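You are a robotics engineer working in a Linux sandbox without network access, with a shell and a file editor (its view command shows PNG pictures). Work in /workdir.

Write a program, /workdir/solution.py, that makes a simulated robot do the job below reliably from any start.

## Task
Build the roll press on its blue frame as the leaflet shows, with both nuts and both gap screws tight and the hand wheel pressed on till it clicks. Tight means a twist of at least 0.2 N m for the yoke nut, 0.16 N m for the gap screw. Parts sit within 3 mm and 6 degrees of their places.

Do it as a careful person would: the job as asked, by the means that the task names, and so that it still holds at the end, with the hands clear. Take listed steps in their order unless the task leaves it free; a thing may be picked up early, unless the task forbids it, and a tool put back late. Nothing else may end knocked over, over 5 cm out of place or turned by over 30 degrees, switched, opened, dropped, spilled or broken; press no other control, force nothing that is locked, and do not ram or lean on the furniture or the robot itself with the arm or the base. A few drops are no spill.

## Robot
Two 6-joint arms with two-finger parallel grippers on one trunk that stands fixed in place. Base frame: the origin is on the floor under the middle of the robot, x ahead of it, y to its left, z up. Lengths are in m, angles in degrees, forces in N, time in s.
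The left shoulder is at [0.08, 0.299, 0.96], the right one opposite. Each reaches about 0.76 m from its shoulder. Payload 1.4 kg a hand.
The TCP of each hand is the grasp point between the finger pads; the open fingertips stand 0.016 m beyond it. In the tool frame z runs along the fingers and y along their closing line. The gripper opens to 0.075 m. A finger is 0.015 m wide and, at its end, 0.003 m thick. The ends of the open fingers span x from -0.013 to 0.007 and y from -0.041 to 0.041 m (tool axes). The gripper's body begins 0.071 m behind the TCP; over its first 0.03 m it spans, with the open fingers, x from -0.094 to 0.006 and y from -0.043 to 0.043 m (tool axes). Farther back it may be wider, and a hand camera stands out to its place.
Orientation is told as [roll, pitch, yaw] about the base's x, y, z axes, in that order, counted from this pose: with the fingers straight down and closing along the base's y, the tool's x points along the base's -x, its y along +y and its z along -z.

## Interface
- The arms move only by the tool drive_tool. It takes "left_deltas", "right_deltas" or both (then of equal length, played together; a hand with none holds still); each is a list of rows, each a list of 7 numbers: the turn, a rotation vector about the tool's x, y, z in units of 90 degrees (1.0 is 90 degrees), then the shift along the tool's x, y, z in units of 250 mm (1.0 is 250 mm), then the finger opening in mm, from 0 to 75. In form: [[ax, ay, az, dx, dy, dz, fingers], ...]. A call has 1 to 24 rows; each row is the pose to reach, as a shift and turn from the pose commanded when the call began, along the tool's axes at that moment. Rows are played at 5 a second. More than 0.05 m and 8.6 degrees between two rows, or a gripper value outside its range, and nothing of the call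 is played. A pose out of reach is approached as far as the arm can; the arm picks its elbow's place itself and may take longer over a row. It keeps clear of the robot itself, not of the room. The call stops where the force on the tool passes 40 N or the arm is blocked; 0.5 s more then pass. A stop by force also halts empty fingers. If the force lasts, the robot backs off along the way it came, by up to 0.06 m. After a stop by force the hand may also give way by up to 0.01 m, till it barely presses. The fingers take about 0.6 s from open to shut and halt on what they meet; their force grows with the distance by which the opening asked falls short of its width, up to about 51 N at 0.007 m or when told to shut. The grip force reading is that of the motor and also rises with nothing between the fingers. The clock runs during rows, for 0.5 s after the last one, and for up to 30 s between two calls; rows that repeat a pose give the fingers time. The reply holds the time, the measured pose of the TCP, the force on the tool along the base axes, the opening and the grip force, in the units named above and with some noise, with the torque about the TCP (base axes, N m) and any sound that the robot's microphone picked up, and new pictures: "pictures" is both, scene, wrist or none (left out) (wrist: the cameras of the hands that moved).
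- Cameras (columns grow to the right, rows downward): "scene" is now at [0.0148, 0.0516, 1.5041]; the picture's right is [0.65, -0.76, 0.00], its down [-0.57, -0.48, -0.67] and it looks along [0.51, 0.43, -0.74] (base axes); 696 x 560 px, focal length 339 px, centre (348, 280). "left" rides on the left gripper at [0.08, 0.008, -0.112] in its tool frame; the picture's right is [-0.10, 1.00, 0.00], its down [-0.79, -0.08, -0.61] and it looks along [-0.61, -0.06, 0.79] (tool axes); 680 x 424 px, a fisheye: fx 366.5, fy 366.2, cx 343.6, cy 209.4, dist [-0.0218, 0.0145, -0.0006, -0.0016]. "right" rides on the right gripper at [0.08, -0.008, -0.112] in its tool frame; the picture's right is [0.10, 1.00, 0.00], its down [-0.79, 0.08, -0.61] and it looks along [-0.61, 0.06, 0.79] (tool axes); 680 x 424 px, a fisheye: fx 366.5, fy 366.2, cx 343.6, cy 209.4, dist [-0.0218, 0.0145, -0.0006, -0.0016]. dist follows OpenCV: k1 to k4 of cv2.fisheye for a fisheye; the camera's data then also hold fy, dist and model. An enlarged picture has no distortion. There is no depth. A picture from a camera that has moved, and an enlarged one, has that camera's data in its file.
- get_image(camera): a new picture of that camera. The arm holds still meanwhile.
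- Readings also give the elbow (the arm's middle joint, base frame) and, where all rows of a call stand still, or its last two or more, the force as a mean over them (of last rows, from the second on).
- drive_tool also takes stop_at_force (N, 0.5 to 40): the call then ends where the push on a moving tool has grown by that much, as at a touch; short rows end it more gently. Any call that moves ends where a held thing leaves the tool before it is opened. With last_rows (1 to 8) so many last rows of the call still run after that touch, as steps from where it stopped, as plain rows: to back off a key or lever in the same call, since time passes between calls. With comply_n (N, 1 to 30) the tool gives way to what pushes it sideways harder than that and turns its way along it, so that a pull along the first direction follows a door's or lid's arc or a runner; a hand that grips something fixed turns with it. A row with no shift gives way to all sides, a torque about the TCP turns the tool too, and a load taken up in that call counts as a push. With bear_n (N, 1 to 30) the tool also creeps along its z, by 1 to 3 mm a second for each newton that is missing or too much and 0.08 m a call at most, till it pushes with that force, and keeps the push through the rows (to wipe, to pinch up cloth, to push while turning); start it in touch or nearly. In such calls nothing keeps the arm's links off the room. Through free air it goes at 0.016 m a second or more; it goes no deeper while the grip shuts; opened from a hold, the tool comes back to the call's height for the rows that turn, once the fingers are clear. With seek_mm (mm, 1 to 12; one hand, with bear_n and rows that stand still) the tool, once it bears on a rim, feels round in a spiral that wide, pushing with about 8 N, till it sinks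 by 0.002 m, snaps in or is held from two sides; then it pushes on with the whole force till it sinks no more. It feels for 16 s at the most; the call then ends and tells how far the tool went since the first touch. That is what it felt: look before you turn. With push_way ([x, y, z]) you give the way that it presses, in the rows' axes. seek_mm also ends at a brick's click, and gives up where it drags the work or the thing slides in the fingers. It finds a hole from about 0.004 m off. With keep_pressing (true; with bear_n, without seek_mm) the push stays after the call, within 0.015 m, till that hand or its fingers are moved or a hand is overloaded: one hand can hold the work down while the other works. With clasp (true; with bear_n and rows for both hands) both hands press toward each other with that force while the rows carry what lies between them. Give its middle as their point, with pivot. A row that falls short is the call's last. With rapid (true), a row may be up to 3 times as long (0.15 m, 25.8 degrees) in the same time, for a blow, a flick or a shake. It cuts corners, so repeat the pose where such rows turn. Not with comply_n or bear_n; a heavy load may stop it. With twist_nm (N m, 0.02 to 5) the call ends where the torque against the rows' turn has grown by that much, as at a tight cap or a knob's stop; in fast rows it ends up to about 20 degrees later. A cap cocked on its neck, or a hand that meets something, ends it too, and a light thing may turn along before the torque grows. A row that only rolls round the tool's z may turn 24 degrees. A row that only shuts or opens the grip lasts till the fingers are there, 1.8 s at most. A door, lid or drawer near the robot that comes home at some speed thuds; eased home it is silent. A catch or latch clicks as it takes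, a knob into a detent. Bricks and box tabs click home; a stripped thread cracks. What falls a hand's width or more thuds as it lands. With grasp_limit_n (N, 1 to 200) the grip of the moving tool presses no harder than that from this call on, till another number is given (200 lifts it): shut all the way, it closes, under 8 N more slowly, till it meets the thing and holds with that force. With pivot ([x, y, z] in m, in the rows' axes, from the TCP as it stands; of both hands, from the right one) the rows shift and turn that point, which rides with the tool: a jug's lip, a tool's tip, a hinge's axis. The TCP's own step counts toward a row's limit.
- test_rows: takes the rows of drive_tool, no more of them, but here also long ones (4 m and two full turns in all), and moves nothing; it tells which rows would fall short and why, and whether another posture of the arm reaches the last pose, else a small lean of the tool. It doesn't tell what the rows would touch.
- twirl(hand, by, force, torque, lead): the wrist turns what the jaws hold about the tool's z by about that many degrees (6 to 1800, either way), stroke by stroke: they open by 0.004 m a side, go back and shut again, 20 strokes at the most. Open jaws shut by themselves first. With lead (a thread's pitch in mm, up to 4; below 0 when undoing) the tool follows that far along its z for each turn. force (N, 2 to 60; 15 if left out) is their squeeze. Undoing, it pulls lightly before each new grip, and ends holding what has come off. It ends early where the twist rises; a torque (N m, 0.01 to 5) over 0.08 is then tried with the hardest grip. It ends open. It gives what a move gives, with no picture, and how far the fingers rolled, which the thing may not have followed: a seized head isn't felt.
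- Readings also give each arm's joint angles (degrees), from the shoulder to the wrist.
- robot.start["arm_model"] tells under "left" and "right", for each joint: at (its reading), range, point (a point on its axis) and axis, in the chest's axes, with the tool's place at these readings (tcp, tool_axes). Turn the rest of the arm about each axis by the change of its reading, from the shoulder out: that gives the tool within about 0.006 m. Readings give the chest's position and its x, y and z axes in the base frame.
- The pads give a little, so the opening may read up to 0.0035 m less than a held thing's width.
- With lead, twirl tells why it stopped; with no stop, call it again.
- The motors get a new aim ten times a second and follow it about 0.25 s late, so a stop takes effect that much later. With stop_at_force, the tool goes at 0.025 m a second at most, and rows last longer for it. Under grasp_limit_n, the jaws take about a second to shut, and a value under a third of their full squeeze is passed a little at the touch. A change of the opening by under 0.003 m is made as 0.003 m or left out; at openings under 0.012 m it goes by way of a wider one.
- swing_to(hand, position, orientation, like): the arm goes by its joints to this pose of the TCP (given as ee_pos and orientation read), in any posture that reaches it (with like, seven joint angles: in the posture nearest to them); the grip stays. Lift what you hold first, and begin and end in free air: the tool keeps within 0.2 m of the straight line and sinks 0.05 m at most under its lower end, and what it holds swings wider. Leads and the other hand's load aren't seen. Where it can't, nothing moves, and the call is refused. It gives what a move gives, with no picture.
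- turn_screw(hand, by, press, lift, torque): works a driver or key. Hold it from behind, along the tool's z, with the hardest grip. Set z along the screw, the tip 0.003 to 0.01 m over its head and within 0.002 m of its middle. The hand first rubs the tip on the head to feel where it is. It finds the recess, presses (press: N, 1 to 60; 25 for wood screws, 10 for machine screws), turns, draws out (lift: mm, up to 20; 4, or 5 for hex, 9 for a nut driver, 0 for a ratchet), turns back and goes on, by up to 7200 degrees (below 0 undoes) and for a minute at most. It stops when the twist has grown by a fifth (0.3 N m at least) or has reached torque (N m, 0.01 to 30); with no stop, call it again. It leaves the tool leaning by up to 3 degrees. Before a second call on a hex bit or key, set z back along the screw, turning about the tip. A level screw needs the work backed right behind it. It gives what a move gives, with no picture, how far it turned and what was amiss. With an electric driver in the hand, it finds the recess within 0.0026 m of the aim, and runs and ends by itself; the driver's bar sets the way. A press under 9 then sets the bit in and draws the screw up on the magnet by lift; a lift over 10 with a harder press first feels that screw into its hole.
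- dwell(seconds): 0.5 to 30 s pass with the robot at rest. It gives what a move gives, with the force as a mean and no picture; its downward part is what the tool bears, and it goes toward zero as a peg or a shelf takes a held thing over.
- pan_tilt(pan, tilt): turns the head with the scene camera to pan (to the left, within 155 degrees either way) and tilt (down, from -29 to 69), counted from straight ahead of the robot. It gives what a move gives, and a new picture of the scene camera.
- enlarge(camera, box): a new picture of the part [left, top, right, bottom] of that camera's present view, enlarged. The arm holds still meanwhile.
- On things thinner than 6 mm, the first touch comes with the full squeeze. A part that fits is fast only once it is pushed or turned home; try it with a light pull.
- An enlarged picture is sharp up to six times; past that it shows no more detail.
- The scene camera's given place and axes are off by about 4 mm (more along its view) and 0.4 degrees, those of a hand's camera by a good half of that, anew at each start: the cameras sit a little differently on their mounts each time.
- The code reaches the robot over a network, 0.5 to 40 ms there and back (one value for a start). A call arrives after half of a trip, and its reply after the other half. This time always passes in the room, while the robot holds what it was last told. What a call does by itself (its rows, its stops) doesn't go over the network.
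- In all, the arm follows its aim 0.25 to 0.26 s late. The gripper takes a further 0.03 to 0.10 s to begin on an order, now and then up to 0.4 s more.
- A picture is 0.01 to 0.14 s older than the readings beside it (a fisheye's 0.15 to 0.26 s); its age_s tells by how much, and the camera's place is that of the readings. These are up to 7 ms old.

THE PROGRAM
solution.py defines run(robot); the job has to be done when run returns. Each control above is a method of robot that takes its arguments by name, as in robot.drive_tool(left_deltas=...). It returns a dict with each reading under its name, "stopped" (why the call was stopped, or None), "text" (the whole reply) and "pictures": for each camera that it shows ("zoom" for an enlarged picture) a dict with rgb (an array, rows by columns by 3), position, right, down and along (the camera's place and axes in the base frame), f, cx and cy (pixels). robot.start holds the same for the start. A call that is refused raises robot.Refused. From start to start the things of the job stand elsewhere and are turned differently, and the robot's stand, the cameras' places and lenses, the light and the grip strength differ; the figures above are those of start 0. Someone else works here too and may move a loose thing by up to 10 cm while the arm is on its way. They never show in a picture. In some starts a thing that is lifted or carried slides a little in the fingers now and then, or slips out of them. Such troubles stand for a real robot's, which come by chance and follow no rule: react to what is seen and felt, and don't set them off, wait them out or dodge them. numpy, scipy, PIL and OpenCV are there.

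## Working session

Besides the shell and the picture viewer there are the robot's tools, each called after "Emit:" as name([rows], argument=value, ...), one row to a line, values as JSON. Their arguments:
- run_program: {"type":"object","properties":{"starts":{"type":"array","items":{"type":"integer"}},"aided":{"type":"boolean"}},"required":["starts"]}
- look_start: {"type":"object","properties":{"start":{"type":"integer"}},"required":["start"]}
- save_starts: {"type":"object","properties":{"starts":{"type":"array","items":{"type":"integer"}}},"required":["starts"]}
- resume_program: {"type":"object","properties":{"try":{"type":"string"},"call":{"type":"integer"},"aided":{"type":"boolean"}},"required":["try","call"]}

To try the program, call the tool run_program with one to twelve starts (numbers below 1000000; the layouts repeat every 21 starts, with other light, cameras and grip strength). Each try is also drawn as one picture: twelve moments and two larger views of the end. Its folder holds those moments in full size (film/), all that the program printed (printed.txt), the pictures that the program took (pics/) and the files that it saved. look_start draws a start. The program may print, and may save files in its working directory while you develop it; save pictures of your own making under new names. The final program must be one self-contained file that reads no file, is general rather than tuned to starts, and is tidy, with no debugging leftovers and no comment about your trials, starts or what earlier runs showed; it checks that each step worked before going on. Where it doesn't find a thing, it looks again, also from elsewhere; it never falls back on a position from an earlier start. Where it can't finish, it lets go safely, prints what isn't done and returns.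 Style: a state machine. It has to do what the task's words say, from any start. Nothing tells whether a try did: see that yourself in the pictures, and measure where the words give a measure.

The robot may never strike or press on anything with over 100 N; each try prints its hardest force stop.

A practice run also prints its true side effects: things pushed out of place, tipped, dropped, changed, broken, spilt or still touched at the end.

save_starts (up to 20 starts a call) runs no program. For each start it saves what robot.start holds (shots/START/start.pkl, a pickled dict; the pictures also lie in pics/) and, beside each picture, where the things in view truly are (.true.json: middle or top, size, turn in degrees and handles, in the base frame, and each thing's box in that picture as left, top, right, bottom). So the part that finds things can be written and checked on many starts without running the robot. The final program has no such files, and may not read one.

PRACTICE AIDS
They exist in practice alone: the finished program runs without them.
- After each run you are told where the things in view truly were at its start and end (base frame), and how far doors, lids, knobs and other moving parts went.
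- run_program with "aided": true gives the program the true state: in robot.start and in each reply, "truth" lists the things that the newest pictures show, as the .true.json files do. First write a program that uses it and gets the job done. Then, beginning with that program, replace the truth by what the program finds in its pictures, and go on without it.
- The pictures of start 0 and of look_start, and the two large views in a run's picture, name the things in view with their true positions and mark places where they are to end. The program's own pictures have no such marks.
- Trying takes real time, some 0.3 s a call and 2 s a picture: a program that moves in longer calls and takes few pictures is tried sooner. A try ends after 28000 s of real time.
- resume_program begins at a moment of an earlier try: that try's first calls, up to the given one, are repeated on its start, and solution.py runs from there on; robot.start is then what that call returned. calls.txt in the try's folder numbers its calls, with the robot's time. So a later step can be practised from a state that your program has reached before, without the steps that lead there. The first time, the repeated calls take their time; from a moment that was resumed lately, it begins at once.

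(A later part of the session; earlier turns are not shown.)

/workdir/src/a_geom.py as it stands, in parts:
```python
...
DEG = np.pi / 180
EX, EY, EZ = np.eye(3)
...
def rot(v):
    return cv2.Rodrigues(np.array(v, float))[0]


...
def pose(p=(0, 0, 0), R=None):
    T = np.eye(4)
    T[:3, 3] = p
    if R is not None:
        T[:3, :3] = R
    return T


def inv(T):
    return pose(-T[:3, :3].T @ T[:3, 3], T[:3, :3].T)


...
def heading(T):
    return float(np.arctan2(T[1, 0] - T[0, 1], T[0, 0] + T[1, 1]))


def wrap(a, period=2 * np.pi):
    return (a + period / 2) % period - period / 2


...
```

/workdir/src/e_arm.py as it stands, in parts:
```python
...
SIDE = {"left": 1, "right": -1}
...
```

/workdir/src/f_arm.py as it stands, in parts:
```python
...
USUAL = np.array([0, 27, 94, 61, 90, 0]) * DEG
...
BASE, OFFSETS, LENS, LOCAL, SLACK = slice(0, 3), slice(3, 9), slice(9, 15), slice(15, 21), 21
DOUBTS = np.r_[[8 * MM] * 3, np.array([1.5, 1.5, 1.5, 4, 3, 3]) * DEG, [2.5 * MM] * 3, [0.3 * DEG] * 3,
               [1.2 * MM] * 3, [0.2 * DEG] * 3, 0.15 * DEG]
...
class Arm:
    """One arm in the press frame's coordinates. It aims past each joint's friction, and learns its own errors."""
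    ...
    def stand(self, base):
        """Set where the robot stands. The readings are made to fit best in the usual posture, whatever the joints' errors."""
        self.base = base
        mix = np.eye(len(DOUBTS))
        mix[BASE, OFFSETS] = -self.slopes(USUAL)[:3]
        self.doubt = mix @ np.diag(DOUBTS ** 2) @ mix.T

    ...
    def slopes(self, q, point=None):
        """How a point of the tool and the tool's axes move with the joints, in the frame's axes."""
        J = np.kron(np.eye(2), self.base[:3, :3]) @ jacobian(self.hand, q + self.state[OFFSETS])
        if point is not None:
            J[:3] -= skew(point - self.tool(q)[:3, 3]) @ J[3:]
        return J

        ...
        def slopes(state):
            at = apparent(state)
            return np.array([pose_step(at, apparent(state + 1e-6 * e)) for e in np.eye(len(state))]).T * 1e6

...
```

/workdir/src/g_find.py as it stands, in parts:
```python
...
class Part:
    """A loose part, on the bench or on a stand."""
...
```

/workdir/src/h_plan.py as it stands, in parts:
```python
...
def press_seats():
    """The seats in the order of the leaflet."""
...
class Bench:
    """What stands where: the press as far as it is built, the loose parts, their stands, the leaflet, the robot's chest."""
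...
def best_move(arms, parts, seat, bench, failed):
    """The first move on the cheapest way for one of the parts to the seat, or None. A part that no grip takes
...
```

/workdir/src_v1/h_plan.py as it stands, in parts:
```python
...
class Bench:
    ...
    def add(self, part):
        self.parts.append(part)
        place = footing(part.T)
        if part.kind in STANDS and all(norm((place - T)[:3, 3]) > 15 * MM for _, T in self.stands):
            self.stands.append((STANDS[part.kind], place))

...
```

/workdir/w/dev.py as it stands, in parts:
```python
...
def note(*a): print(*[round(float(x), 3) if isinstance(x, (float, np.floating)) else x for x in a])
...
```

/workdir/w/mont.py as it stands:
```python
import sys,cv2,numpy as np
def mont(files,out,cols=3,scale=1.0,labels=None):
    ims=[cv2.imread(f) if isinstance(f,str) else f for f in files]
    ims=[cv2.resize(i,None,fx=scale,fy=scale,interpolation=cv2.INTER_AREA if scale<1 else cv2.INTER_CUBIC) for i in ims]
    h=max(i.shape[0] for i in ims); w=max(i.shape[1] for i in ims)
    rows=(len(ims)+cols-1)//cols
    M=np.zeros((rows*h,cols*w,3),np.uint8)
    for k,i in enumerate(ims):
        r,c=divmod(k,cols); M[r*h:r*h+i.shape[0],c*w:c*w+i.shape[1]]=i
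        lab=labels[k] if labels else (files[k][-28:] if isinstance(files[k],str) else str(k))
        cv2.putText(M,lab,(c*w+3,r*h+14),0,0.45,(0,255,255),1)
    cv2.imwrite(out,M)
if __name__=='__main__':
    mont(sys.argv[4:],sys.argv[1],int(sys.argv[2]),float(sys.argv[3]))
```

```bash
cd /workdir; cat w/j_job_old.py
```

```text
# ---------------------------------------------------------------- the job

PARKED = np.array([0, 10, 95, 60, 90, 0]) * DEG
AXLES = {"nut": EZ, "screw": EZ, "lower roll": EY, "upper roll": EY, "wheel": EY}  # what a round part may spin about
LOBES = {"screw": 12, "wheel": 14}


def own_turn(kind, R):
    """The turn nearest to R that leaves a part of this kind in its place."""
    if kind in AXLES:
        u = np.roll(AXLES[kind], 1)
        v = np.cross(AXLES[kind], u)
        return pose(R=rot(AXLES[kind] * np.arctan2(v @ R @ u - u @ R @ v, u @ R @ u + v @ R @ v)))
    return max(likenesses(kind), key=lambda turn: np.trace(turn[:3, :3].T @ R))


def tolerance(across, along, turn, line):
    """Weights for a miss: so much across a line, so much along it, and so much of a turn count as 1."""
    weights = np.zeros((6, 6))
    weights[:3, :3] = (np.eye(3) - np.outer(line, line)) / across + np.outer(line, line) / along
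    weights[3:, 3:] = np.eye(3) / turn
    return weights


def carried_over(T, doubt):
    """A pose's covariance, given in some axes, in the axes of T as seen from those."""
    R = T[:3, :3].T
    A = np.block([[R, -R @ skew(T[:3, 3])], [np.zeros((3, 3)), R]])
    return A @ doubt @ A.T


class Job:
    """A state machine: each state is a method that returns the next one."""

    def __init__(self, robot):
        self.robot = robot
        self.arms = [Arm(robot, hand) for hand in SIDE]
        self.seats = press_seats()
        self.pan = robot.start["head pan, tilt"][0]
        self.bench = self.wide = self.plan = self.held = self.busy = self.winding = self.height = None
        self.setbacks = 0

    def run(self, state):
        while state:
            checkpoint(self, state)  # DEV
            try:
                state = state()
            except Trouble as trouble:
                note("TROUBLE", repr(trouble))  # DEV
                self.setbacks += 1
                state = self.recover if self.setbacks < 3 and self.plan and (isinstance(trouble, Slipped) or 'not seen' in str(trouble) or 'grip' in str(trouble)) else None

    # ---- getting to know the bench

    def parked(self, arm):
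        return PARKED + np.eye(6)[0] * (-SIDE[arm.hand] * self.pan - 80) * DEG

    def begin(self):
        for arm in self.arms:
            arm.swing(self.parked(arm))
        for turn in (0, 45, -45, 90, -90):
            self.wide = View(self.robot.pan_tilt(pan=float(np.clip(self.pan + turn, -150, 150)), tilt=54)["pictures"]["scene"])
            frame = find_frame(self.robot, self.wide)
            if frame is not None:
                break
        else:
            raise Trouble("the blue frame is not to be seen")
        self.bench = Bench(inv(turned(frame, self.wide.told[:3, 3], np.cross(frame[:3, 2], EZ))))
        self.wide.T = inv(frame) @ self.wide.told
        for arm in self.arms:
            arm.stand(self.bench.base)
        note("frame", frame[:3, 3], heading(frame) / DEG)  # DEV
        return self.survey

    def blockers(self, without=None, arm=None):
        things = [(shape, T, 0.5 * MM) for shape, T in self.bench.visible(without)]
        if arm is not None:
            things.append((hand_shape(arm.hand, arm.width, False), arm.tool(), 1.5 * MM))
        return things

    def survey(self):
        size = np.diff(BENCH_AREA, axis=0)[0] / (2, 4)
        middles = [np.r_[BENCH_AREA[0] + size * (i + 0.5, j + 0.5), 0] for i in range(2) for j in range(4)]
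        views = [enlarged(self.robot, self.wide, around(middle, size / 2 + 0.02, (0, 0.04))) for middle in middles]
        self.bench.parts = []
        for kind, fit in detect(list(filter(None, views)), list(LOOKS), self.blockers()):
            note("found", kind, fit.T[:3, 3], round(heading(fit.T) / DEG), round(fit.merit, 2))  # DEV
            if kind == "lower roll":
                view = enlarged(self.robot, self.wide, around(fit.T[:3, 3], 0.12, (-0.02, 0.02)))
                fit = fit_pose(SHAPES[kind], fit.T, spread((3, 3, 1), (0.5, 0.5, 3)), [view], [(RACK, footing(fit.T), 0)])
                kind = roll_kind(view, fit.T, self.blockers())
            if sum(p.kind == kind for p in self.bench.parts) < sum(s.kind == kind for s in self.seats):
                self.bench.add(Part(kind, fit.T))
        return self.choose if self.plan else self.calibrate

    def recover(self):
        arm = self.plan.arm
        note("RECOVER", arm.tool()[:3, 3] / MM, "from", self.plan.part.T[:3, 3] / MM, "seat", self.plan.seat.T[:3, 3] / MM, arm.width / MM)  # DEV
        arm.weight, self.held = 0.0, None
        arm.opening = self.plan.grip.wide
        self.park()
        snap(self, None, self.plan.part.T[:3, 3], 0.12)  # DEV
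        return self.survey

    def calibrate(self):
        """Each arm that reaches the frame looks at it from three sides."""
        useful = []
        for arm in self.arms:
            toward = -apply(arm.base, shoulder(arm.hand))
            bearing = np.arctan2(toward[1], toward[0])
            poses = []
            for least, turn, distance, z in ((5, 0, 0.38, 0.06), (5, 35, 0.32, 0.06), (5, -35, 0.32, 0.06), (40, 0, 0.3, 0.08)):
                choices = [viewpoint(arm, z * EZ, (least + more) * DEG, bearing + turn * DEG, distance) for more in range(0, 31, 5)]
                poses += [T for T in choices if arm.solve(T)[1] > 10 * DEG][:1]
            if len(poses) < 3:
                continue
            for k, T in enumerate(poses):
                self.travel(arm, T)
                search = (0.08, 0.03, 0.02, 0.02)[k]
                view = arm.look(around(np.zeros(3), 0.1 + search, (0, 0.12)))
                fit = arm.locate(view, FRAME, np.eye(4), np.zeros((6, 6)), self.blockers(arm=arm)[-1:], search)
                if fit.share < 0.4:
                    raise Trouble("a hand camera does not find the frame")
            useful.append(arm)
        note('calibrated', [(a.hand, a.state[BASE] / MM, a.state[OFFSETS] / DEG) for a in useful])  # DEV
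        self.arms = useful
        return self.choose

    # ---- moving about

    def travel(self, arm, goal):
        """Take an arm, with what it holds, to a tool pose or to joint angles; the other arm makes room first."""
        if self.busy not in (None, arm):
            self.park()
        self.busy = arm
        if not arm.aim_known:
            arm.swing(arm.q)
        bodies = [(hand_shape(arm.hand, max(arm.opening, arm.width)), np.eye(4))]
        if self.held is not None:
            bodies.append((self.plan.part.shape, arm.eye() @ self.held))
        arm.follow(passage(arm, arm.solve(goal)[0] if goal.ndim == 2 else goal, bodies, self.bench.solids()))

    def park(self):
        if self.busy is not None:
            self.travel(self.busy, self.parked(self.busy))
            self.busy = None

    # ---- taking a part

    def choose(self):
        if not self.seats:
            return self.finish
        seat = self.seats[0]
        parts = [p for p in self.bench.parts if p.kind == seat.kind]
        if not parts:
            raise Trouble(f"no {seat.kind} is to be seen")
        self.plan = best_plan(self.arms, parts, seat, self.bench.solids)
        if self.plan is None:
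            raise Trouble(f"no way to bring the {seat.name}")
        note("plan", seat.name, self.plan.arm.hand, round(self.plan.cost, 1), self.plan.take[:3, 3], self.plan.give[:3, 2], self.plan.release)  # DEV
        return self.pick

    def sight_part(self, arm, part, search):
        """Fit a loose part in a new picture of the hand camera."""
        view = arm.look(around(apply(part.T, part.shape.middle), 0.8 * part.shape.size + search, (-0.02, 0.02)))
        doubt = np.linalg.inv(spread((3, 3, 0.7 if part.kind in STANDS else 0.2), (0.2, 10 if part.kind == "wheel" else 0.2, 3)))
        fit = arm.locate(view, part.shape, part.T, doubt, self.blockers(part, arm), search)
        note("part", part.kind, round(fit.share, 2), pose_step(part.T, fit.T) / UNITS)  # DEV
        if fit.share > 0.3:
            part.T = resting_pose(part.kind, fit.T)
        return fit.share > 0.3

    def pick(self):
        plan = self.plan
        arm, part = plan.arm, plan.part
        hover = hover_over(part.kind) * EZ
        arm.opening = plan.grip.wide
        self.travel(arm, shifted(part.T @ plan.take, hover))
        if not self.sight_part(arm, part, 15 * MM):
            raise Trouble("part not seen")
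        above = shifted(part.T @ plan.take, hover)
        if norm((above - arm.tool())[:2, 3]) > 4 * MM:
            arm.go(above)
        arm.go(part.T @ plan.take)
        self.sight_part(arm, part, 3 * MM)
        T = part.T @ plan.take
        arm.settle(T, T[:3, 3], tolerance(1.5 * MM, 1.5 * MM, 2 * DEG, EZ), 4)
        arm.grip(0)
        note("width", arm.width / MM, plan.grip.width / MM)  # DEV
        if abs(arm.width + 0.5 * MM - plan.grip.width) > 3 * MM:
            raise Trouble("grip failed")
        off = pose_step(part.T @ plan.take, arm.tool()) * (1, 0, 1, 0, 1, 0)
        self.held = inv(step_pose(plan.take, off) @ arm.eye())
        self.bench.parts.remove(part)
        arm.weight, arm.centre = WEIGHTS.get(part.kind, 0.5), apply(inv(plan.take), CENTRES.get(part.kind, part.shape.middle))
        arm.go(shifted(arm.tool(), hover))
        return self.carry

    # ---- putting it in

    def held_pose(self):
        return self.plan.arm.camera() @ self.held

    def tool_for(self, rise):
        """The tool's pose that brings the held part to its seat, so far short of it."""
        plan = self.plan
        grip = plan.arm.eye() @ self.held
        return plan.seat.at(rise) @ own_turn(plan.seat.kind, (plan.give @ grip)[:3, :3]) @ inv(grip)

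    def sight_press(self, arm, seat, part, search):
        """Fit the frame in a new picture, around the seat that is being filled; `part` is the pose of what fills it."""
        shape = SHAPES[seat.kind]
        view = arm.look(around(apply(seat.at(seat.entry), shape.middle), 0.07, (-0.07, 0.03)))
        yoked = all(s.kind != "yoke" for s in self.seats)
        others = [b for b in self.blockers(arm=arm)[1:] if not (yoked and b[0] is SHAPES["yoke"])] + [(shape, part, 2 * MM)]
        return arm.locate(view, YOKED if yoked else FRAME, np.eye(4), np.zeros((6, 6)), others, search), view

    def sight_frame(self, search):
        seat = self.plan.seat
        return self.sight_press(self.plan.arm, seat, seat.T if self.held is None else self.held_pose(), search)

    def sight_held(self, search):
        """Fit the held part in a close picture."""
        arm, shape = self.plan.arm, self.plan.part.shape
        view = arm.look(np.vstack([apply(shifted(self.held_pose(), 4 * MM * e), shape.cloud) for e in (EZ, -EZ, EY, -EY)]), 70)
        doubt = carried_over(arm.eye() @ self.held, np.linalg.inv(spread(2, (0.7, 2, 0.7))))
        fit = search_pose(shape, self.held_pose(), np.linalg.inv(doubt), view, self.blockers(arm=arm), search)
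        note("held", round(fit.share, 2), pose_step(self.held_pose(), fit.T) / UNITS)  # DEV
        if fit.share > 0.3:
            self.held = inv(view.T) @ fit.T

    def rise(self):
        seat = self.plan.seat
        return float((seat.T[:3, 3] - self.held_pose()[:3, 3]) @ seat.way)

    def offset(self):
        """Where the held part is, as a step from its seat."""
        T = self.held_pose()
        return pose_step(self.plan.seat.T, T @ inv(own_turn(self.plan.seat.kind, T[:3, :3])))

    def carry(self):
        arm, seat = self.plan.arm, self.plan.seat
        self.travel(arm, self.tool_for(approach_rise(seat)))
        note("weight", arm.force)  # DEV
        self.sight_frame(10 * MM)
        self.sight_held(5 * MM)
        T = self.tool_for(self.rise())
        arm.settle(T, seat.at(self.rise())[:3, 3], tolerance(1.5 * MM, 5 * MM, 2 * DEG, seat.way), 3)
        return self.insert

    def nodding(self):
        """How the held part moves with the shoulder joint, for each radian."""
        arm = self.plan.arm
        return arm.slopes(arm.angles(), self.held_pose()[:3, 3])[:3, 1]

    def nod(self, rise, **options):
        """Raise or lower the held part by the shoulder joint alone: friction holds the others where they are."""
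        arm = self.plan.arm
        arm.follow([arm.angles() + JOINT[1] * (self.rise() - rise) / (self.nodding() @ self.plan.seat.way)], **options)

    def align(self, shift):
        """Creep to where a nod leads the part into its guides, until a picture confirms the place."""
        arm, seat = self.plan.arm, self.plan.seat
        lever = {"yoke": 70, "lower roll": 40, "upper roll": 40}.get(seat.kind, 20)
        for _ in range(3):
            if self.rise() < seat.entry + 2 * MM:
                self.nod(seat.entry + STANDOFF)
            self.sight_frame(3 * MM)
            line = unit(self.nodding())
            start = shift - STANDOFF * line / (line @ seat.way)
            T, point = shifted(self.tool_for(seat.entry), start), seat.at(seat.entry)[:3, 3] + start
            if arm.settle(T, point, tolerance(0.7 * MM, 3 * MM, 0.7 / lever, line), 6) == 0:
                break

    def depth(self):
        """How far the held part is in its guides, allowing for the bending of the arm under its push."""
        arm, seat = self.plan.arm, self.plan.seat
        push = max(0.0, -(arm.force + arm.weight * EZ) @ seat.way)
        return seat.entry - self.rise() - push * (seat.way @ arm.slopes(arm.angles())[:3]) ** 2 @ (2 / RIGIDITY)

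    def dive(self):
        """Nod the part into its guides; tells whether it went in."""
        seat = self.plan.seat
        if seat.kind in THREADED:
            self.nod(seat.entry - 7 * MM, push=np.r_[2.5 * seat.way, 0, 0, 0], free=False)
            self.sight_frame(3 * MM)
            note("dive", self.offset() / UNITS, (seat.entry - self.rise()) / MM, self.plan.arm.force)  # DEV
            snap(self, self.plan.arm, r=0.03)  # DEV
            return self.rise() < seat.entry - 1.3 * MM
        for push in (0, 2.5, 5):
            self.nod(seat.entry - 7 * MM, push=np.r_[push * seat.way, 0, 0, 0], free=False)
            note("dive", self.offset() / UNITS, self.depth() / MM, self.plan.arm.force)  # DEV
            if self.depth() > 4 * MM:
                return True
        return False

    def insert(self):
        arm, seat = self.plan.arm, self.plan.seat
        arm.go(self.tool_for(seat.entry + STANDOFF + 2 * MM))
        across = unit(arm.tool()[:3, 1] * (1, 1, 0))
        for far, aside in np.array([(0, 0), (1.5, 0), (-1.5, 0), (0, 1), (0, -1), (3, 0), (-3, 0)]) * MM:
            self.align(far * np.cross(across, EZ) + aside * across)
            if self.dive():
                return self.start_thread if seat.kind in THREADED else self.lower
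        raise Trouble("does not go in")

    # ---- turning nuts and screws

    def start_thread(self):
        """The first stroke, made with the grip that brought the part."""
        plan = self.plan
        arm, seat, T = plan.arm, plan.seat, plan.arm.tool()
        low, high = sweep(arm, seat, plan.grip, self.bench.solids())
        turns = np.linspace(0, low - high, 2 + int((high - low) / (7 * DEG)))[1:]
        self.height = self.rise()
        arm.follow([arm.solve(turned(T, seat.T[:3, 3], turn * EZ))[0] for turn in turns], np.r_[3 * seat.way, 0, 0, 0], False)
        arm.weight, self.held = 0.0, None
        arm.grip(plan.grip.wide)
        arm.go(shifted(arm.tool(), 25 * MM * EZ))
        return self.reach_knob

    def sight_knob(self):
        """Measure how far the nut or screw still has to go."""
        arm, seat = self.winding.arm, self.winding.seat
        shape, T = SHAPES[seat.kind], seat.at(self.height)
        self.sight_press(arm, seat, T, 4 * MM)
        view = arm.look(around(T[:3, 3], 0.02, (-0.005, shape.high[2] + 0.005)), 70)
        fit = search_pose(shape, T, spread((0.7, 0.7, 2), (0.3, 0.3, 10)), view, self.blockers(arm=arm), 3 * MM)
        note("knob", round(fit.share, 2), pose_step(seat.T, fit.T) / UNITS)  # DEV
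        if fit.share > 0.3:
            self.height = max(0.0, fit.T[2, 3] - seat.T[2, 3])
        return fit.share > 0.3

    def reach_knob(self):
        seat = self.seats[0]
        w = self.winding = best_winding(self.arms, seat, self.bench.solids())
        note("winding", w.arm.hand, w.grip.T[:3, 2], w.low / DEG, w.high / DEG)  # DEV
        w.arm.opening = w.grip.wide
        self.travel(w.arm, w.tool(w.low, self.height + 25 * MM))
        self.sight_knob()
        w.arm.go(w.tool(w.low, self.height))
        return self.wind

    def twist(self):
        """The torque with which the hand turns the part."""
        arm = self.winding.arm
        return (arm.torque + np.cross((arm.tool() - self.winding.seat.T)[:3, 3], arm.force))[2]

    def wind(self):
        """Quick strokes with a light grip, which slides once the part is down."""
        w = self.winding
        arm = w.arm
        for _ in range(6):
            back, forth = (arm.leading(w.arc(*ends, self.height, 15 * DEG))[2] for ends in ((w.low, w.high), (w.high, w.low)))
            rest = arm.resting(arm.angles())
            aims = [rest, *back, back[-1], arm.resting(arm.solve(w.tool(w.high, self.height))[0]), *forth]
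            openings = [w.grip.width + 10 * MM] * (len(back) + 2) + [w.grip.width - 4.5 * MM] * (len(forth) + 1)
            arm.send(aims, openings=openings, rapid=True)
            self.height = max(0.0, self.height - PITCH * (w.high - w.low) / (2 * np.pi))
            T = w.seat.at(self.height) @ pose(R=rot(w.low * EZ))
            miss = apply(inv(T), apply(T @ w.grip.T @ inv(arm.tool()), (T @ w.grip.T)[:3, 3])) - w.grip.T[:3, 3]
            note("stroke", miss / MM, w.bias / MM, arm.force, round(self.twist(), 2), arm.width / MM)  # DEV
            w.bias = np.clip(w.bias + 0.5 * miss * (1, 0, 1), -8 * MM, 8 * MM)
            if self.twist() > 0.15 and self.height < 2 * MM:
                break
        twist = self.twist()
        arm.send([arm.resting(arm.angles())] * 3, openings=[w.grip.width + 10 * MM] * 3)
        self.sight_knob()
        return self.tighten if twist > 0.15 and self.height < 1.5 * MM else self.wind

    def tighten(self):
        """Small steps with the hardest grip, until the twist is well past the one asked for."""
        w = self.winding
        arm, seat = w.arm, w.seat
        w.bias = np.zeros(3)
        bearing = (w.low + w.high) / 2 + 20 * DEG
        arm.follow(w.arc(w.low, bearing, self.height, 8 * DEG)[1:])
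        self.sight_knob()
        T = w.tool(bearing, self.height)
        arm.settle(T, T[:3, 3], tolerance(1.5 * MM, 1 * MM, 2 * DEG, EZ), 4)
        arm.grip(0)
        route = np.array([arm.solve(turned(arm.tool(), seat.T[:3, 3], -turn * DEG * EZ))[0] for turn in range(0, 42, 2)])
        twists = [0.0]
        for aim in arm.leading(route)[2]:
            arm.send([aim] * 2)
            twists.append(self.twist())
            if min(twists[-2:]) > TIGHT[seat.kind] + 0.17:
                break
        note("twists", np.array(twists))  # DEV
        arm.send([arm.resting(arm.angles())] * 2)
        arm.grip(w.grip.width + 10 * MM)
        self.sight_knob()
        snap(self, arm, seat.T[:3, 3] + 0.02 * EZ, r=0.05)  # DEV
        arm.go(shifted(arm.tool(), 25 * MM * EZ))
        self.bench.press.append((SHAPES[seat.kind], seat.T))
        self.seats.remove(seat)
        return self.choose

    def lower(self):
        plan = self.plan
        arm = plan.arm
        arm.go(self.tool_for(plan.release - 1 * MM), stride=6 * MM, free=False)
        note("lowered", self.offset() / UNITS, plan.release / MM, arm.force)  # DEV
        return self.release

    def release(self):
        plan = self.plan
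        arm, seat = plan.arm, plan.seat
        T = self.tool_for(approach_rise(seat))
        arm.weight = 0.0
        arm.grip(plan.grip.loose)
        self.held = None
        arm.go(T)
        view = self.sight_frame(0)[1]
        fit = search_pose(plan.part.shape, seat.T, spread((1, 1, 3), 2), view, self.blockers(arm=arm), 5 * MM)
        note("check", seat.name, round(fit.share, 2), pose_step(seat.T, fit.T) / UNITS)  # DEV
        snap(self, None, seat.T[:3, 3], 0.07) if fit.share < 0.3 else None  # DEV
        self.bench.press.append((plan.part.shape, seat.T))
        self.seats.remove(seat)
        self.setbacks = 0
        return self.choose

    def finish(self):
        self.park()


WEIGHTS = {"lower roll": 6.7, "upper roll": 6.9, "lower half": 1.0, "upper half": 1.0, "double": 2.0, "yoke": 5.3}
CENTRES = {"lower roll": 9 * MM * EY, "upper roll": 6 * MM * EY}
STANDOFF = 5 * MM
PITCH = 1.25 * MM
TIGHT = {"nut": 0.2, "screw": 0.16}


def run(robot):
    if develop(robot):  # DEV
        return  # DEV
    job = Job(robot)
    job.run(job.begin)
```

```bash
cd /workdir; cat w/devlib.py w/dev.py w/build.py w/x42.py w/p1.py
```

```text
# ---------------------------------------------------------------- development only
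import glob, io, os, pickle, time, traceback
UNITS = np.array([MM] * 3 + [DEG] * 3)
np.set_printoptions(precision=2, suppress=True, linewidth=200)
DEV = dict(n=0, pic=0, log=[], t=0.0, robot=None, stop=None)
def note(*a):
    with open("notes.txt", "a") as f:
        print(f"[{DEV['n']} {DEV['t']:.0f}s]", *[round(float(x), 3) if isinstance(x, (float, np.floating)) else x for x in a], file=f)
def trace(tag, arm, **k):
    DEV["log"].append(dict(tag=tag, n=DEV["n"], hand=arm.hand, q=arm.q.copy(), angles=arm.angles(), state=arm.state.copy(), wrench=np.r_[arm.force, arm.torque], weight=arm.weight, width=arm.width, **k))
    if tag == "settled": note("  settled", k["tries"], round(k["size"], 2), k["miss"] / UNITS)
    if tag == "locate": note("  locate", round(k["share"], 2), k["step"] / UNITS, "chi", round(k["chi"], 1))
def replay(shape, T, info, view, blockers, search, fit):
    name = [k.name for k in KINDS if k.shape is shape] + ["frame" if shape in (FRAME, YOKED) else "other"]
    v = view.at(view.T); v.rgb = cv2.imencode(".jpg", view.rgb, [cv2.IMWRITE_JPEG_QUALITY, 96, cv2.IMWRITE_JPEG_SAMPLING_FACTOR, cv2.IMWRITE_JPEG_SAMPLING_FACTOR_444])[1]; v.cache = {}
    with open(f"k{DEV['n']:04d}_{name[0].replace(' ', '')}.pkl", "wb") as f: Saver(f).dump((shape, T, info, v, blockers, search, fit))
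def _names():
    d = {id(v): ("g", k) for k, v in globals().items() if isinstance(v, (type, Shape)) and getattr(v, "__module__", __name__) == __name__}
    for i, k in enumerate(KINDS):
        d[id(k)] = ("K", i); d[id(k.shape)] = ("S", i)
        d.update({id(g): ("G", (i, j)) for j, g in enumerate(k.grips)})
    d[id(DEV["robot"])] = ("r", 0); d.pop(id(None), None)
    return d
class Old: pass
VERBOSE = False
OLD_KINDS = {"lower half": HALF, "upper half": HALF, "double": DOUBLE, "lower roll": LOWER_ROLL, "upper roll": UPPER_ROLL, "yoke": YOKE, "nut": NUT, "screw": SCREW, "table": TABLE, "wheel": WHEEL}
OLD_SHAPES = {k: v.shape for k, v in OLD_KINDS.items()}
OLD_STANDS = {"lower roll": RACK, "upper roll": RACK, "screw": SCREW_BLOCK, "wheel": CRADLE}
def converted(job):
    """An old checkpoint at a choose state, in the new classes."""
    if not job.seats or not isinstance(job.seats[0].kind, str): return job
    seats = press_seats(); done = len(seats) - len(job.seats)
    bench = Bench(job.bench.base); bench.stands = job.bench.stands
    bench.top += [T[:2, 3] for _, T in bench.stands] + [np.array([-0.2, -0.1]), np.array([-0.2, 0.1])] * (done > 0)
    bench.press += [(s.kind.shape, s.T) for s in seats[:done]]
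    for p in job.bench.parts:
        over = turned(np.eye(4), HALF.shape.middle, np.pi * EY) if p.kind == "upper half" else np.eye(4)
        bench.add(Part(OLD_KINDS[p.kind], p.T @ over, OLD_STANDS.get(p.kind)))
    job.bench, job.seats = bench, seats[done:]
    for a in job.arms: a.load = None
    return job
class Saver(pickle.Pickler):
    def persistent_id(s, o):
        if not hasattr(s, "names"): s.names = _names()
        if isinstance(o, dict) and "pictures" in o and "text" in o: return ("v", {k: v for k, v in o.items() if k != "pictures"})
        if isinstance(o, Shape) and hasattr(o, "key"): return ("h", o.key)
        return s.names.get(id(o))
class Loader(pickle.Unpickler):
    def persistent_load(s, p):
        return {"g": lambda k: globals().get(k, Old), "s": OLD_SHAPES.get, "t": OLD_STANDS.get, "K": lambda i: KINDS[i], "S": lambda i: KINDS[i].shape, "G": lambda k: KINDS[k[0]].grips[k[1]], "r": lambda k: DEV["robot"], "v": lambda k: k, "h": lambda k: gripper_shape(*k)}[p[0]](p[1])
_gripper_shape = gripper_shape
def gripper_shape(*k):
    s = _gripper_shape(*k); s.key = k; return s
class Counting:
    def __init__(s, robot): s.r = robot; s.start = robot.start; s.Refused = robot.Refused
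    def __getattr__(s, name):
        def call(**k):
            r = getattr(s.r, name)(**k); DEV["n"] += 1; DEV["t"] = r.get("t", DEV["t"])
            for cam, p in r.get("pictures", {}).items():
                if name in ("enlarge", "get_image"): DEV["last"] = (DEV["n"], cam)
            if r.get("stopped"): note("STOPPED", name, r["stopped"])
            if r.get("heard"): note("HEARD", r["heard"])
            for line in r["text"].splitlines():
                if "short" in line.lower(): note("SHORT", line[:160])
            return r
        return call
def checkpoint(job, state):
    name = state.__name__
    note("==", name, job.seats[0].name if job.seats else "")
    if job.wide is not None: job.wide.cache = {}
    wide = job.wide.rgb if job.wide is not None else None
    if job.wide is not None: job.wide.rgb = None
    lenses = [a.lens.rgb for a in job.arms]
    for a in job.arms: a.lens.rgb = None
    with open(f"c{DEV['n']:04d}_{name}.ck", "wb") as f: Saver(f).dump((job, name, DEV["n"]))
    if job.wide is not None: job.wide.rgb = wide
    pickle.dump(DEV["log"], open("log.pkl", "wb"))
    if STOP and STOP(job, name): raise SystemExit
def develop(robot):
    DEV["robot"] = Counting(robot)
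    try:
        if RESUME and robot.start["t"] > 0:
            job, name, DEV["n"] = Loader(open(RESUME, "rb")).load()
            job = converted(job)
            fresh = Job(type("R", (), dict(start=pickle.load(open("/workdir/shots/1/start.pkl", "rb")))))
            for k, v in fresh.__dict__.items(): job.__dict__.setdefault(k, v)
            for a in job.arms:
                for k, v in fresh.arms[0].__dict__.items(): a.__dict__.setdefault(k, np.copy(v) if isinstance(v, np.ndarray) else v)
            if EXPERIMENT: EXPERIMENT(job)
            else: job.run(getattr(job, RESUME_STATE or name))
        else:
            job = Job(DEV["robot"]); job.run(job.begin)
    except SystemExit: pass
    except Exception:
        note(traceback.format_exc()); print(traceback.format_exc()[-600:])
    pickle.dump(DEV["log"], open("log.pkl", "wb"))
    return True
RESUME = RESUME_STATE = STOP = EXPERIMENT = None
def snap(job, arm=None, at=None, r=0.05, tag=""):
    """Save close pictures of a spot from the scene camera and the hand camera."""
    at = job.move.seat.at(job.move.seat.entry)[:3, 3] if at is None else np.asarray(at, float)
    job.wide.rgb = np.zeros((560, 696, 3), np.uint8) if job.wide.rgb is None else job.wide.rgb
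    v = enlarged(job.robot, job.wide, around(at, r, (-r, r)))
    if v is not None: cv2.imwrite(f"s{DEV['n']:04d}_scene{tag}.jpg", v.rgb[:, :, ::-1])
    if arm is not None:
        v = arm.look(around(at, 0.6 * r, (-0.6 * r, 0.6 * r)), 70); cv2.imwrite(f"s{DEV['n']:04d}_hand{tag}.jpg", v.rgb[::-1, ::-1, ::-1])
def brief(r):
    return " | ".join(l for l in r["text"].splitlines() if not l.startswith(("left_", "right_", "t:", "chest", "head ")))[:500]
import glob,os,pickle,json,sys
for _f in sorted(glob.glob('/workdir/src/*.py'))+['/workdir/w/devlib.py']: exec(compile(open(_f).read(),_f,'exec'))
def note(*a): print(*[round(float(x), 3) if isinstance(x, (float, np.floating)) else x for x in a])
def replay(*a): pass
np.set_printoptions(precision=2,suppress=True,linewidth=170)
sys.path.insert(0,'/workdir/w')
from mont import mont
def loadpic(f):
    f=f[:-4] if f.endswith('.png') else f
    p=pickle.load(open(f+'.pkl','rb')) if os.path.exists(f+'.pkl') else json.load(open(f+'.json'))
    p['rgb']=cv2.imread(f+'.png')[:,:,::-1].copy(); return p
def loadkept(f):
    a=list(Loader(open(f,'rb')).load()); a[3].rgb=cv2.imdecode(a[3].rgb,1); return a
def loadck(f): return converted(Loader(open(f,'rb')).load()[0])
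def draw(view,items,flip=False,scale=1,crop=None,pad=25):
    im=cv2.resize(view.rgb[:,:,::-1],None,fx=scale,fy=scale,interpolation=cv2.INTER_CUBIC).copy(); allu=[]
    for sh,T in items:
        P,_,_,col,cont,_=sh.outline(apply(inv(T),view.T[:3,3]))
        u=(view.project(apply(T,P))+.5)*scale-.5; allu.append(u)
        for q,c in zip(u,cont):
            if np.abs(q).max()<5000: cv2.circle(im,(int(q[0]*16),int(q[1]*16)),10,(0,255,0) if c else (255,0,255),-1,cv2.LINE_AA,4)
    if crop:
        u=allu[-1]; a=np.maximum(u.min(0)-pad,0).astype(int); b=(u.max(0)+pad).astype(int); im=im[a[1]:b[1],a[0]:b[0]]
    return im[::-1,::-1].copy() if flip else im
def drawres(v,shape,T,bl,scale=2,reach=5,flip=True):
    im=cv2.resize((255*(v.rgb/255)**.75).astype(np.uint8)[:,:,::-1],None,fx=scale,fy=scale,interpolation=cv2.INTER_CUBIC).copy()
    P,uv,nr,col,con,idx=seen_edges(shape,T,v,bl); off,w=nearest_edges(v,uv,nr,col,con,reach)
    for u,n,o,k,c in zip((uv+.5)*scale-.5,nr,off,w,con):
        a=tuple((u*16).astype(int)); b=tuple(((u+n*o*scale*4)*16).astype(int))
        if k>.05: cv2.line(im,a,b,(0,0,255),1,cv2.LINE_AA,4)
        cv2.circle(im,a,20,((0,255,0) if c else (255,0,255)) if k>.05 else (255,255,0),-1,cv2.LINE_AA,4)
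    return im[::-1,::-1].copy() if flip else im
"""build.py [final] | [key=value ...] [x=file]"""
import glob,sys,re
src='\n\n'.join(open(f).read().rstrip('\n')+'\n' for f in sorted(glob.glob('/workdir/src/*.py')))
if sys.argv[1:2]==['final']:
    src=''.join(l for l in src.splitlines(True) if not l.rstrip().endswith('# DEV'))
else:
    src+='\n\n'+open('/workdir/w/devlib.py').read()
    for a in sys.argv[1:]:
        k,v=a.split('=',1)
        if k=='x': src+='\n'+open(v).read()
        elif k=='resume':
            run,n=v.split(':'); f=sorted(glob.glob(f'/workdir/runs/{run}*/c{int(n):04d}_*.ck'),key=__import__('os').path.getmtime)[-1]; src+=f'\nRESUME={f!r}\n'; print(f)
        elif k=='state': src+=f'\nRESUME_STATE={v!r}\n'
        elif k=='stop': src+=f'\nSTOP=lambda job,name: name=="choose" and job.seats and job.seats[0].name=={v!r}\n'
open('/workdir/solution.py','w').write(src)
compile(src,'solution.py','exec')
def wheel_insert(self):
    arm, seat = self.plan.arm, self.plan.seat
    arm.go(self.tool_for(seat.entry + 4 * MM))
    for k in range(2):
        self.sight_frame(3 * MM); self.sight_held(2*MM)
        T = self.tool_for(seat.entry + 3 * MM)
        arm.settle(T, apply(seat.at(seat.entry + 3 * MM), (0, HUB_END * MM, 0)), tolerance(0.7 * MM, 2 * MM, 1.5 * DEG, EY), 6)
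    snap(self, arm, (0, -0.1, 0.084), 0.05)
    note("at", self.offset() / UNITS, arm.force)
    arm.go(self.tool_for(seat.entry - 5 * MM), stride=3 * MM, push=np.r_[2 * EY, 0, 0, 0], free=False)
    self.sight_frame(3 * MM)
    note("dive", self.offset() / UNITS, arm.force)
    snap(self, arm, (0, -0.1, 0.084), 0.05)
    checkpoint(self, self.lower)
    if self.rise() > seat.entry - 2 * MM: return None
    for push in (3, 6, 9, 12, 16, 20, 25, 30):
        T = self.tool_for(max(0, self.rise() - 10 * MM))
        route = np.vstack([arm.angles(), arm.line(T, 5 * MM)])
        F = push * EY
        M = np.cross((self.held_pose() - arm.tool())[:3, 3], F)
        aims = arm.leading(route, np.r_[F, M])[2]
        arm.send([*aims, aims[-1], aims[-1], aims[-1]])
        note("push", push, self.offset() / UNITS, arm.force, arm.torque, arm.width / MM)
        if DEV.get("click"): break
    arm.send([arm.resting(arm.angles())] * 3)
    self.sight_frame(3 * MM); self.sight_held(3 * MM)
    note("end", self.offset() / UNITS, arm.force)
    snap(self, arm, (0, -0.1, 0.084), 0.05)
    arm.weight = 0; arm.grip(self.plan.grip.wide); self.held = None
    arm.go(shifted(arm.tool(), -40 * MM * arm.tool()[:3, 2]))
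    snap(self, arm, (0, -0.1, 0.084), 0.05)
    return self.finish
_insert = Job.insert
def insert(self):
    return wheel_insert(self) if self.plan.seat.kind == "wheel" else _insert(self)
Job.insert = insert
def EXPERIMENT(job):
    job.seats.pop(0)
    job.run(job.choose)
exec(open('/workdir/w/dev.py').read())
import time
def trace(*a,**k): pass
F=pickle.load(open('w/frames.pkl','rb')); TR=pickle.load(open('w/truth.pkl','rb'))
NAMES={'lower roll':'lower roll','long-ended upper roll':'upper roll','press yoke':'yoke','double bearing':'double','feed table':'table','yoke nut':'nut','gap screw':'screw','hand wheel':'wheel'}
def tkind(t): return NAMES.get(t['name']) or ('lower half' if t['tilt']<90 else 'upper half')
def tpart(t,FT):
    k=tkind(t); yaw=(t['yaw']+(0 if 'roll' in k or k=='wheel' else 90))*DEG
    if 'roll' in k or k=='wheel': yaw=wrap(yaw-heading(FT),np.pi)+heading(FT)
    T=inv(FT)@pose(t['centre'],rot(yaw*EZ))@pose(-SHAPES[k].middle)
    return Part(k,T)
class R: start=pickle.load(open('shots/1/start.pkl','rb'))
def setup(L,seed=None):
    B=Bench(inv(F[L]))
    for t in TR[L]: B.add(tpart(t,F[L]))
    arms=[Arm(R,h,B.base) for h in SIDE]
    if seed is not None:
        rng=np.random.default_rng(seed)
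        for a in arms: a.state[OFFSETS]=rng.uniform(-4,4,6)*DEG
    return B,arms
def desc(T):
    z=T[:3,2]; return f"t{np.arccos(-z[2])/DEG:.0f}b{np.arctan2(z[1],z[0])/DEG:.0f}"
if __name__=='__main__':
  for L in map(int,sys.argv[1:]):
    B,arms=setup(L,L); out=[]; t0=time.time()
    for seat in press_seats():
        parts=[p for p in B.parts if p.kind==seat.kind]
        P=best_plan(arms,parts,seat,B.solids)
        if P: out.append(f"{seat.name[0]}{seat.kind[-5:]}:{P.arm.hand[0]} c{P.cost:.1f} {desc(P.give)} r{P.release*1000:.0f}"); B.parts.remove(P.part)
        else: out.append(f"{seat.name}:NONE"); B.parts.remove(parts[0])
        B.press.append((SHAPES[seat.kind],seat.T))
    print(L,round(time.time()-t0),' | '.join(out))
```

```bash
cd /workdir; export OMP_NUM_THREADS=1
cat > w/p1.py <<'EOF'
exec(open('/workdir/w/dev.py').read())
import time
def trace(*a,**k): pass
F=pickle.load(open('w/frames.pkl','rb')); TR=pickle.load(open('w/truth.pkl','rb'))
NAMES={'lower roll':LOWER_ROLL,'long-ended upper roll':UPPER_ROLL,'press yoke':YOKE,'double bearing':DOUBLE,'feed table':TABLE,'yoke nut':NUT,'gap screw':SCREW,'hand wheel':WHEEL}
def tpart(t,FT):
    k=NAMES.get(t['name'],HALF); round_=k in ROLLS or k is WHEEL
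    yaw=(t['yaw']+(0 if round_ else 90))*DEG
    if round_: yaw=wrap(yaw-heading(FT),np.pi)+heading(FT)
    R=rot(yaw*EZ)
    if k is HALF and t['tilt']>90: R=R@rot(np.pi*EY)
    T=inv(FT)@pose(t['centre'],R)@pose(-k.shape.middle)
    if k is YOKE and T[0,0]<0: T=T@pose(R=rot(np.pi*EZ))
    return Part(k,T,k.rests[0].stand)
class R: start=pickle.load(open('shots/1/start.pkl','rb'))
def setup(L,seed=None):
    B=Bench(inv(F[L]))
    for t in TR[L]: B.add(tpart(t,F[L]))
    arms=[Arm(R,h) for h in SIDE]
    for a in arms: a.stand(B.base)
    if seed is not None:
        rng=np.random.default_rng(seed)
        for a in arms:
            a.state[OFFSETS]=rng.normal(size=6)*DOUBTS[OFFSETS]*0.8
            a.state[BASE]=-a.slopes(USUAL)[:3]@a.state[OFFSETS]
    return B,arms
def desc(T):
    z=T[:3,2]; return f"t{np.arccos(-z[2])/DEG:.0f}b{np.arctan2(z[1],z[0])/DEG:.0f}"
def play(B,arms,seats,verbose=True):
    out=[]
    for seat in seats:
        for leg in range(5):
            parts=[p for p in B.parts if p.kind is seat.kind]
            t0=time.time(); M=best_move(arms,parts,seat,B,[]); dt=time.time()-t0
            nm=seat.name[0]+seat.kind.name[-4:]
            if M is None: out.append(f"{nm}:NONE({dt:.0f}s)"); B.parts.remove(parts[0]); break
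            B.parts.remove(M.part)
            out.append(f"{nm}:{M.arm.hand[0]} c{M.note[0]} {desc(M.part.T@M.take)}>{desc(M.seat.T@M.give)} r{M.release*1000:.0f}"+(f" ({dt:.0f}s)" if dt>2 else "")+("" if M.seat is seat else f" VIA{np.round(M.seat.T[:2,3]*1000)}{M.note[1]}"))
            if M.seat is seat: break
            B.add(Part(seat.kind,M.seat.T))
        B.press.append((seat.kind.shape,seat.T))
    return ' | '.join(out)
if __name__=='__main__':
  for L in map(int,sys.argv[1:]):
    B,arms=setup(L,L); t0=time.time()
    if L in (0,8): arms=arms[:1]
    s=play(B,arms,press_seats())
    print(L,round(time.time()-t0),s,flush=True)
EOF
python3 -c "
import pickle;print(sorted(pickle.load(open('w/truth.pkl','rb'))), sorted(pickle.load(open('w/frames.pkl','rb'))))"
time python3 w/p1.py 1
```

```text
[0, 1, 2, 3, 4, 5, 7, 8, 10, 13, 15, 16, 17, 19] [0, 1, 2, 3, 4, 5, 6, 7, 8, 9, 10, 11, 12, 13, 14, 15, 16, 17, 18, 19, 20]Traceback (most recent call last):
  File "/workdir/w/p1.py", line 1, in <module>
    exec(open('/workdir/w/dev.py').read())
    ~~~~^^^^^^^^^^^^^^^^^^^^^^^^^^^^^^^^^^
  File "<string>", line 2, in <module>
  File "/workdir/src/c_parts.py", line 107, in <module>
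    HALF = Kind("half bearing", bearing_shape(HALF_HIGH, False), 1.0, bearing_grips(HALF_HIGH, [(HALF_HIGH, -1), (0, 1)]),
                                                                      ~~~~~~~~~~~~~^^^^^^^^^^^^^^^^^^^^^^^^^^^^^^^^^^^^^^
  File "/workdir/src/c_parts.py", line 83, in bearing_grips
    return pinches(0, 25, (0, 0, high / 2), sides) + pinches(90, 39.4, (0, 0, high / 2), flanges)
           ~~~~~~~^^^^^^^^^^^^^^^^^^^^^^^^^^^^^^^^
  File "/workdir/src/c_parts.py", line 75, in pinches
    if np.subtract(spot[:3], middle) @ tool_axes(tilt * DEG, bearing * DEG)[:, 2] < 3]
                                       ^^^^^^^^^
NameError: name 'tool_axes' is not defined

real	0m0.407s
user	0m0.306s
sys	0m0.054s
```

```bash
cd /workdir; export OMP_NUM_THREADS=1; mv src/c_parts.py src/e_parts.py; time python3 w/p1.py 1
```

```text
1 2 lring:l c1.8 t35b-19>t35b0 r22 | rring:r c1.3 t35b-14>t35b0 r11 | lroll:l c0.8 t20b-75>t36b-36 r0 | lring:l c1.1 t35b12>t35b0 r5 | rring:r c0.6 t35b-8>t35b0 r0 | uroll:l c3.0 t20b-75>t31b-42 r0 | lring:l c3.8 t35b-3>t35b0 r13 | rring:r c1.9 t35b-6>t35b0 r4 | yyoke:NONE(0s) | l nut:l c1.1 t35b-92>t35b18 r0 | r nut:r c2.5 t50b72>t50b66 r0 | lcrew:r c7.8 t65b81>t65b84 r0 | rcrew:r c3.9 t50b75>t50b66 r0 | rable:NONE(1s) | fable:r c0.6 t35b-21>t35b0 r0 | hheel:r c0.3 t30b89>t32b70 r0
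real	0m2.332s
user	0m2.282s
sys	0m0.048s
```

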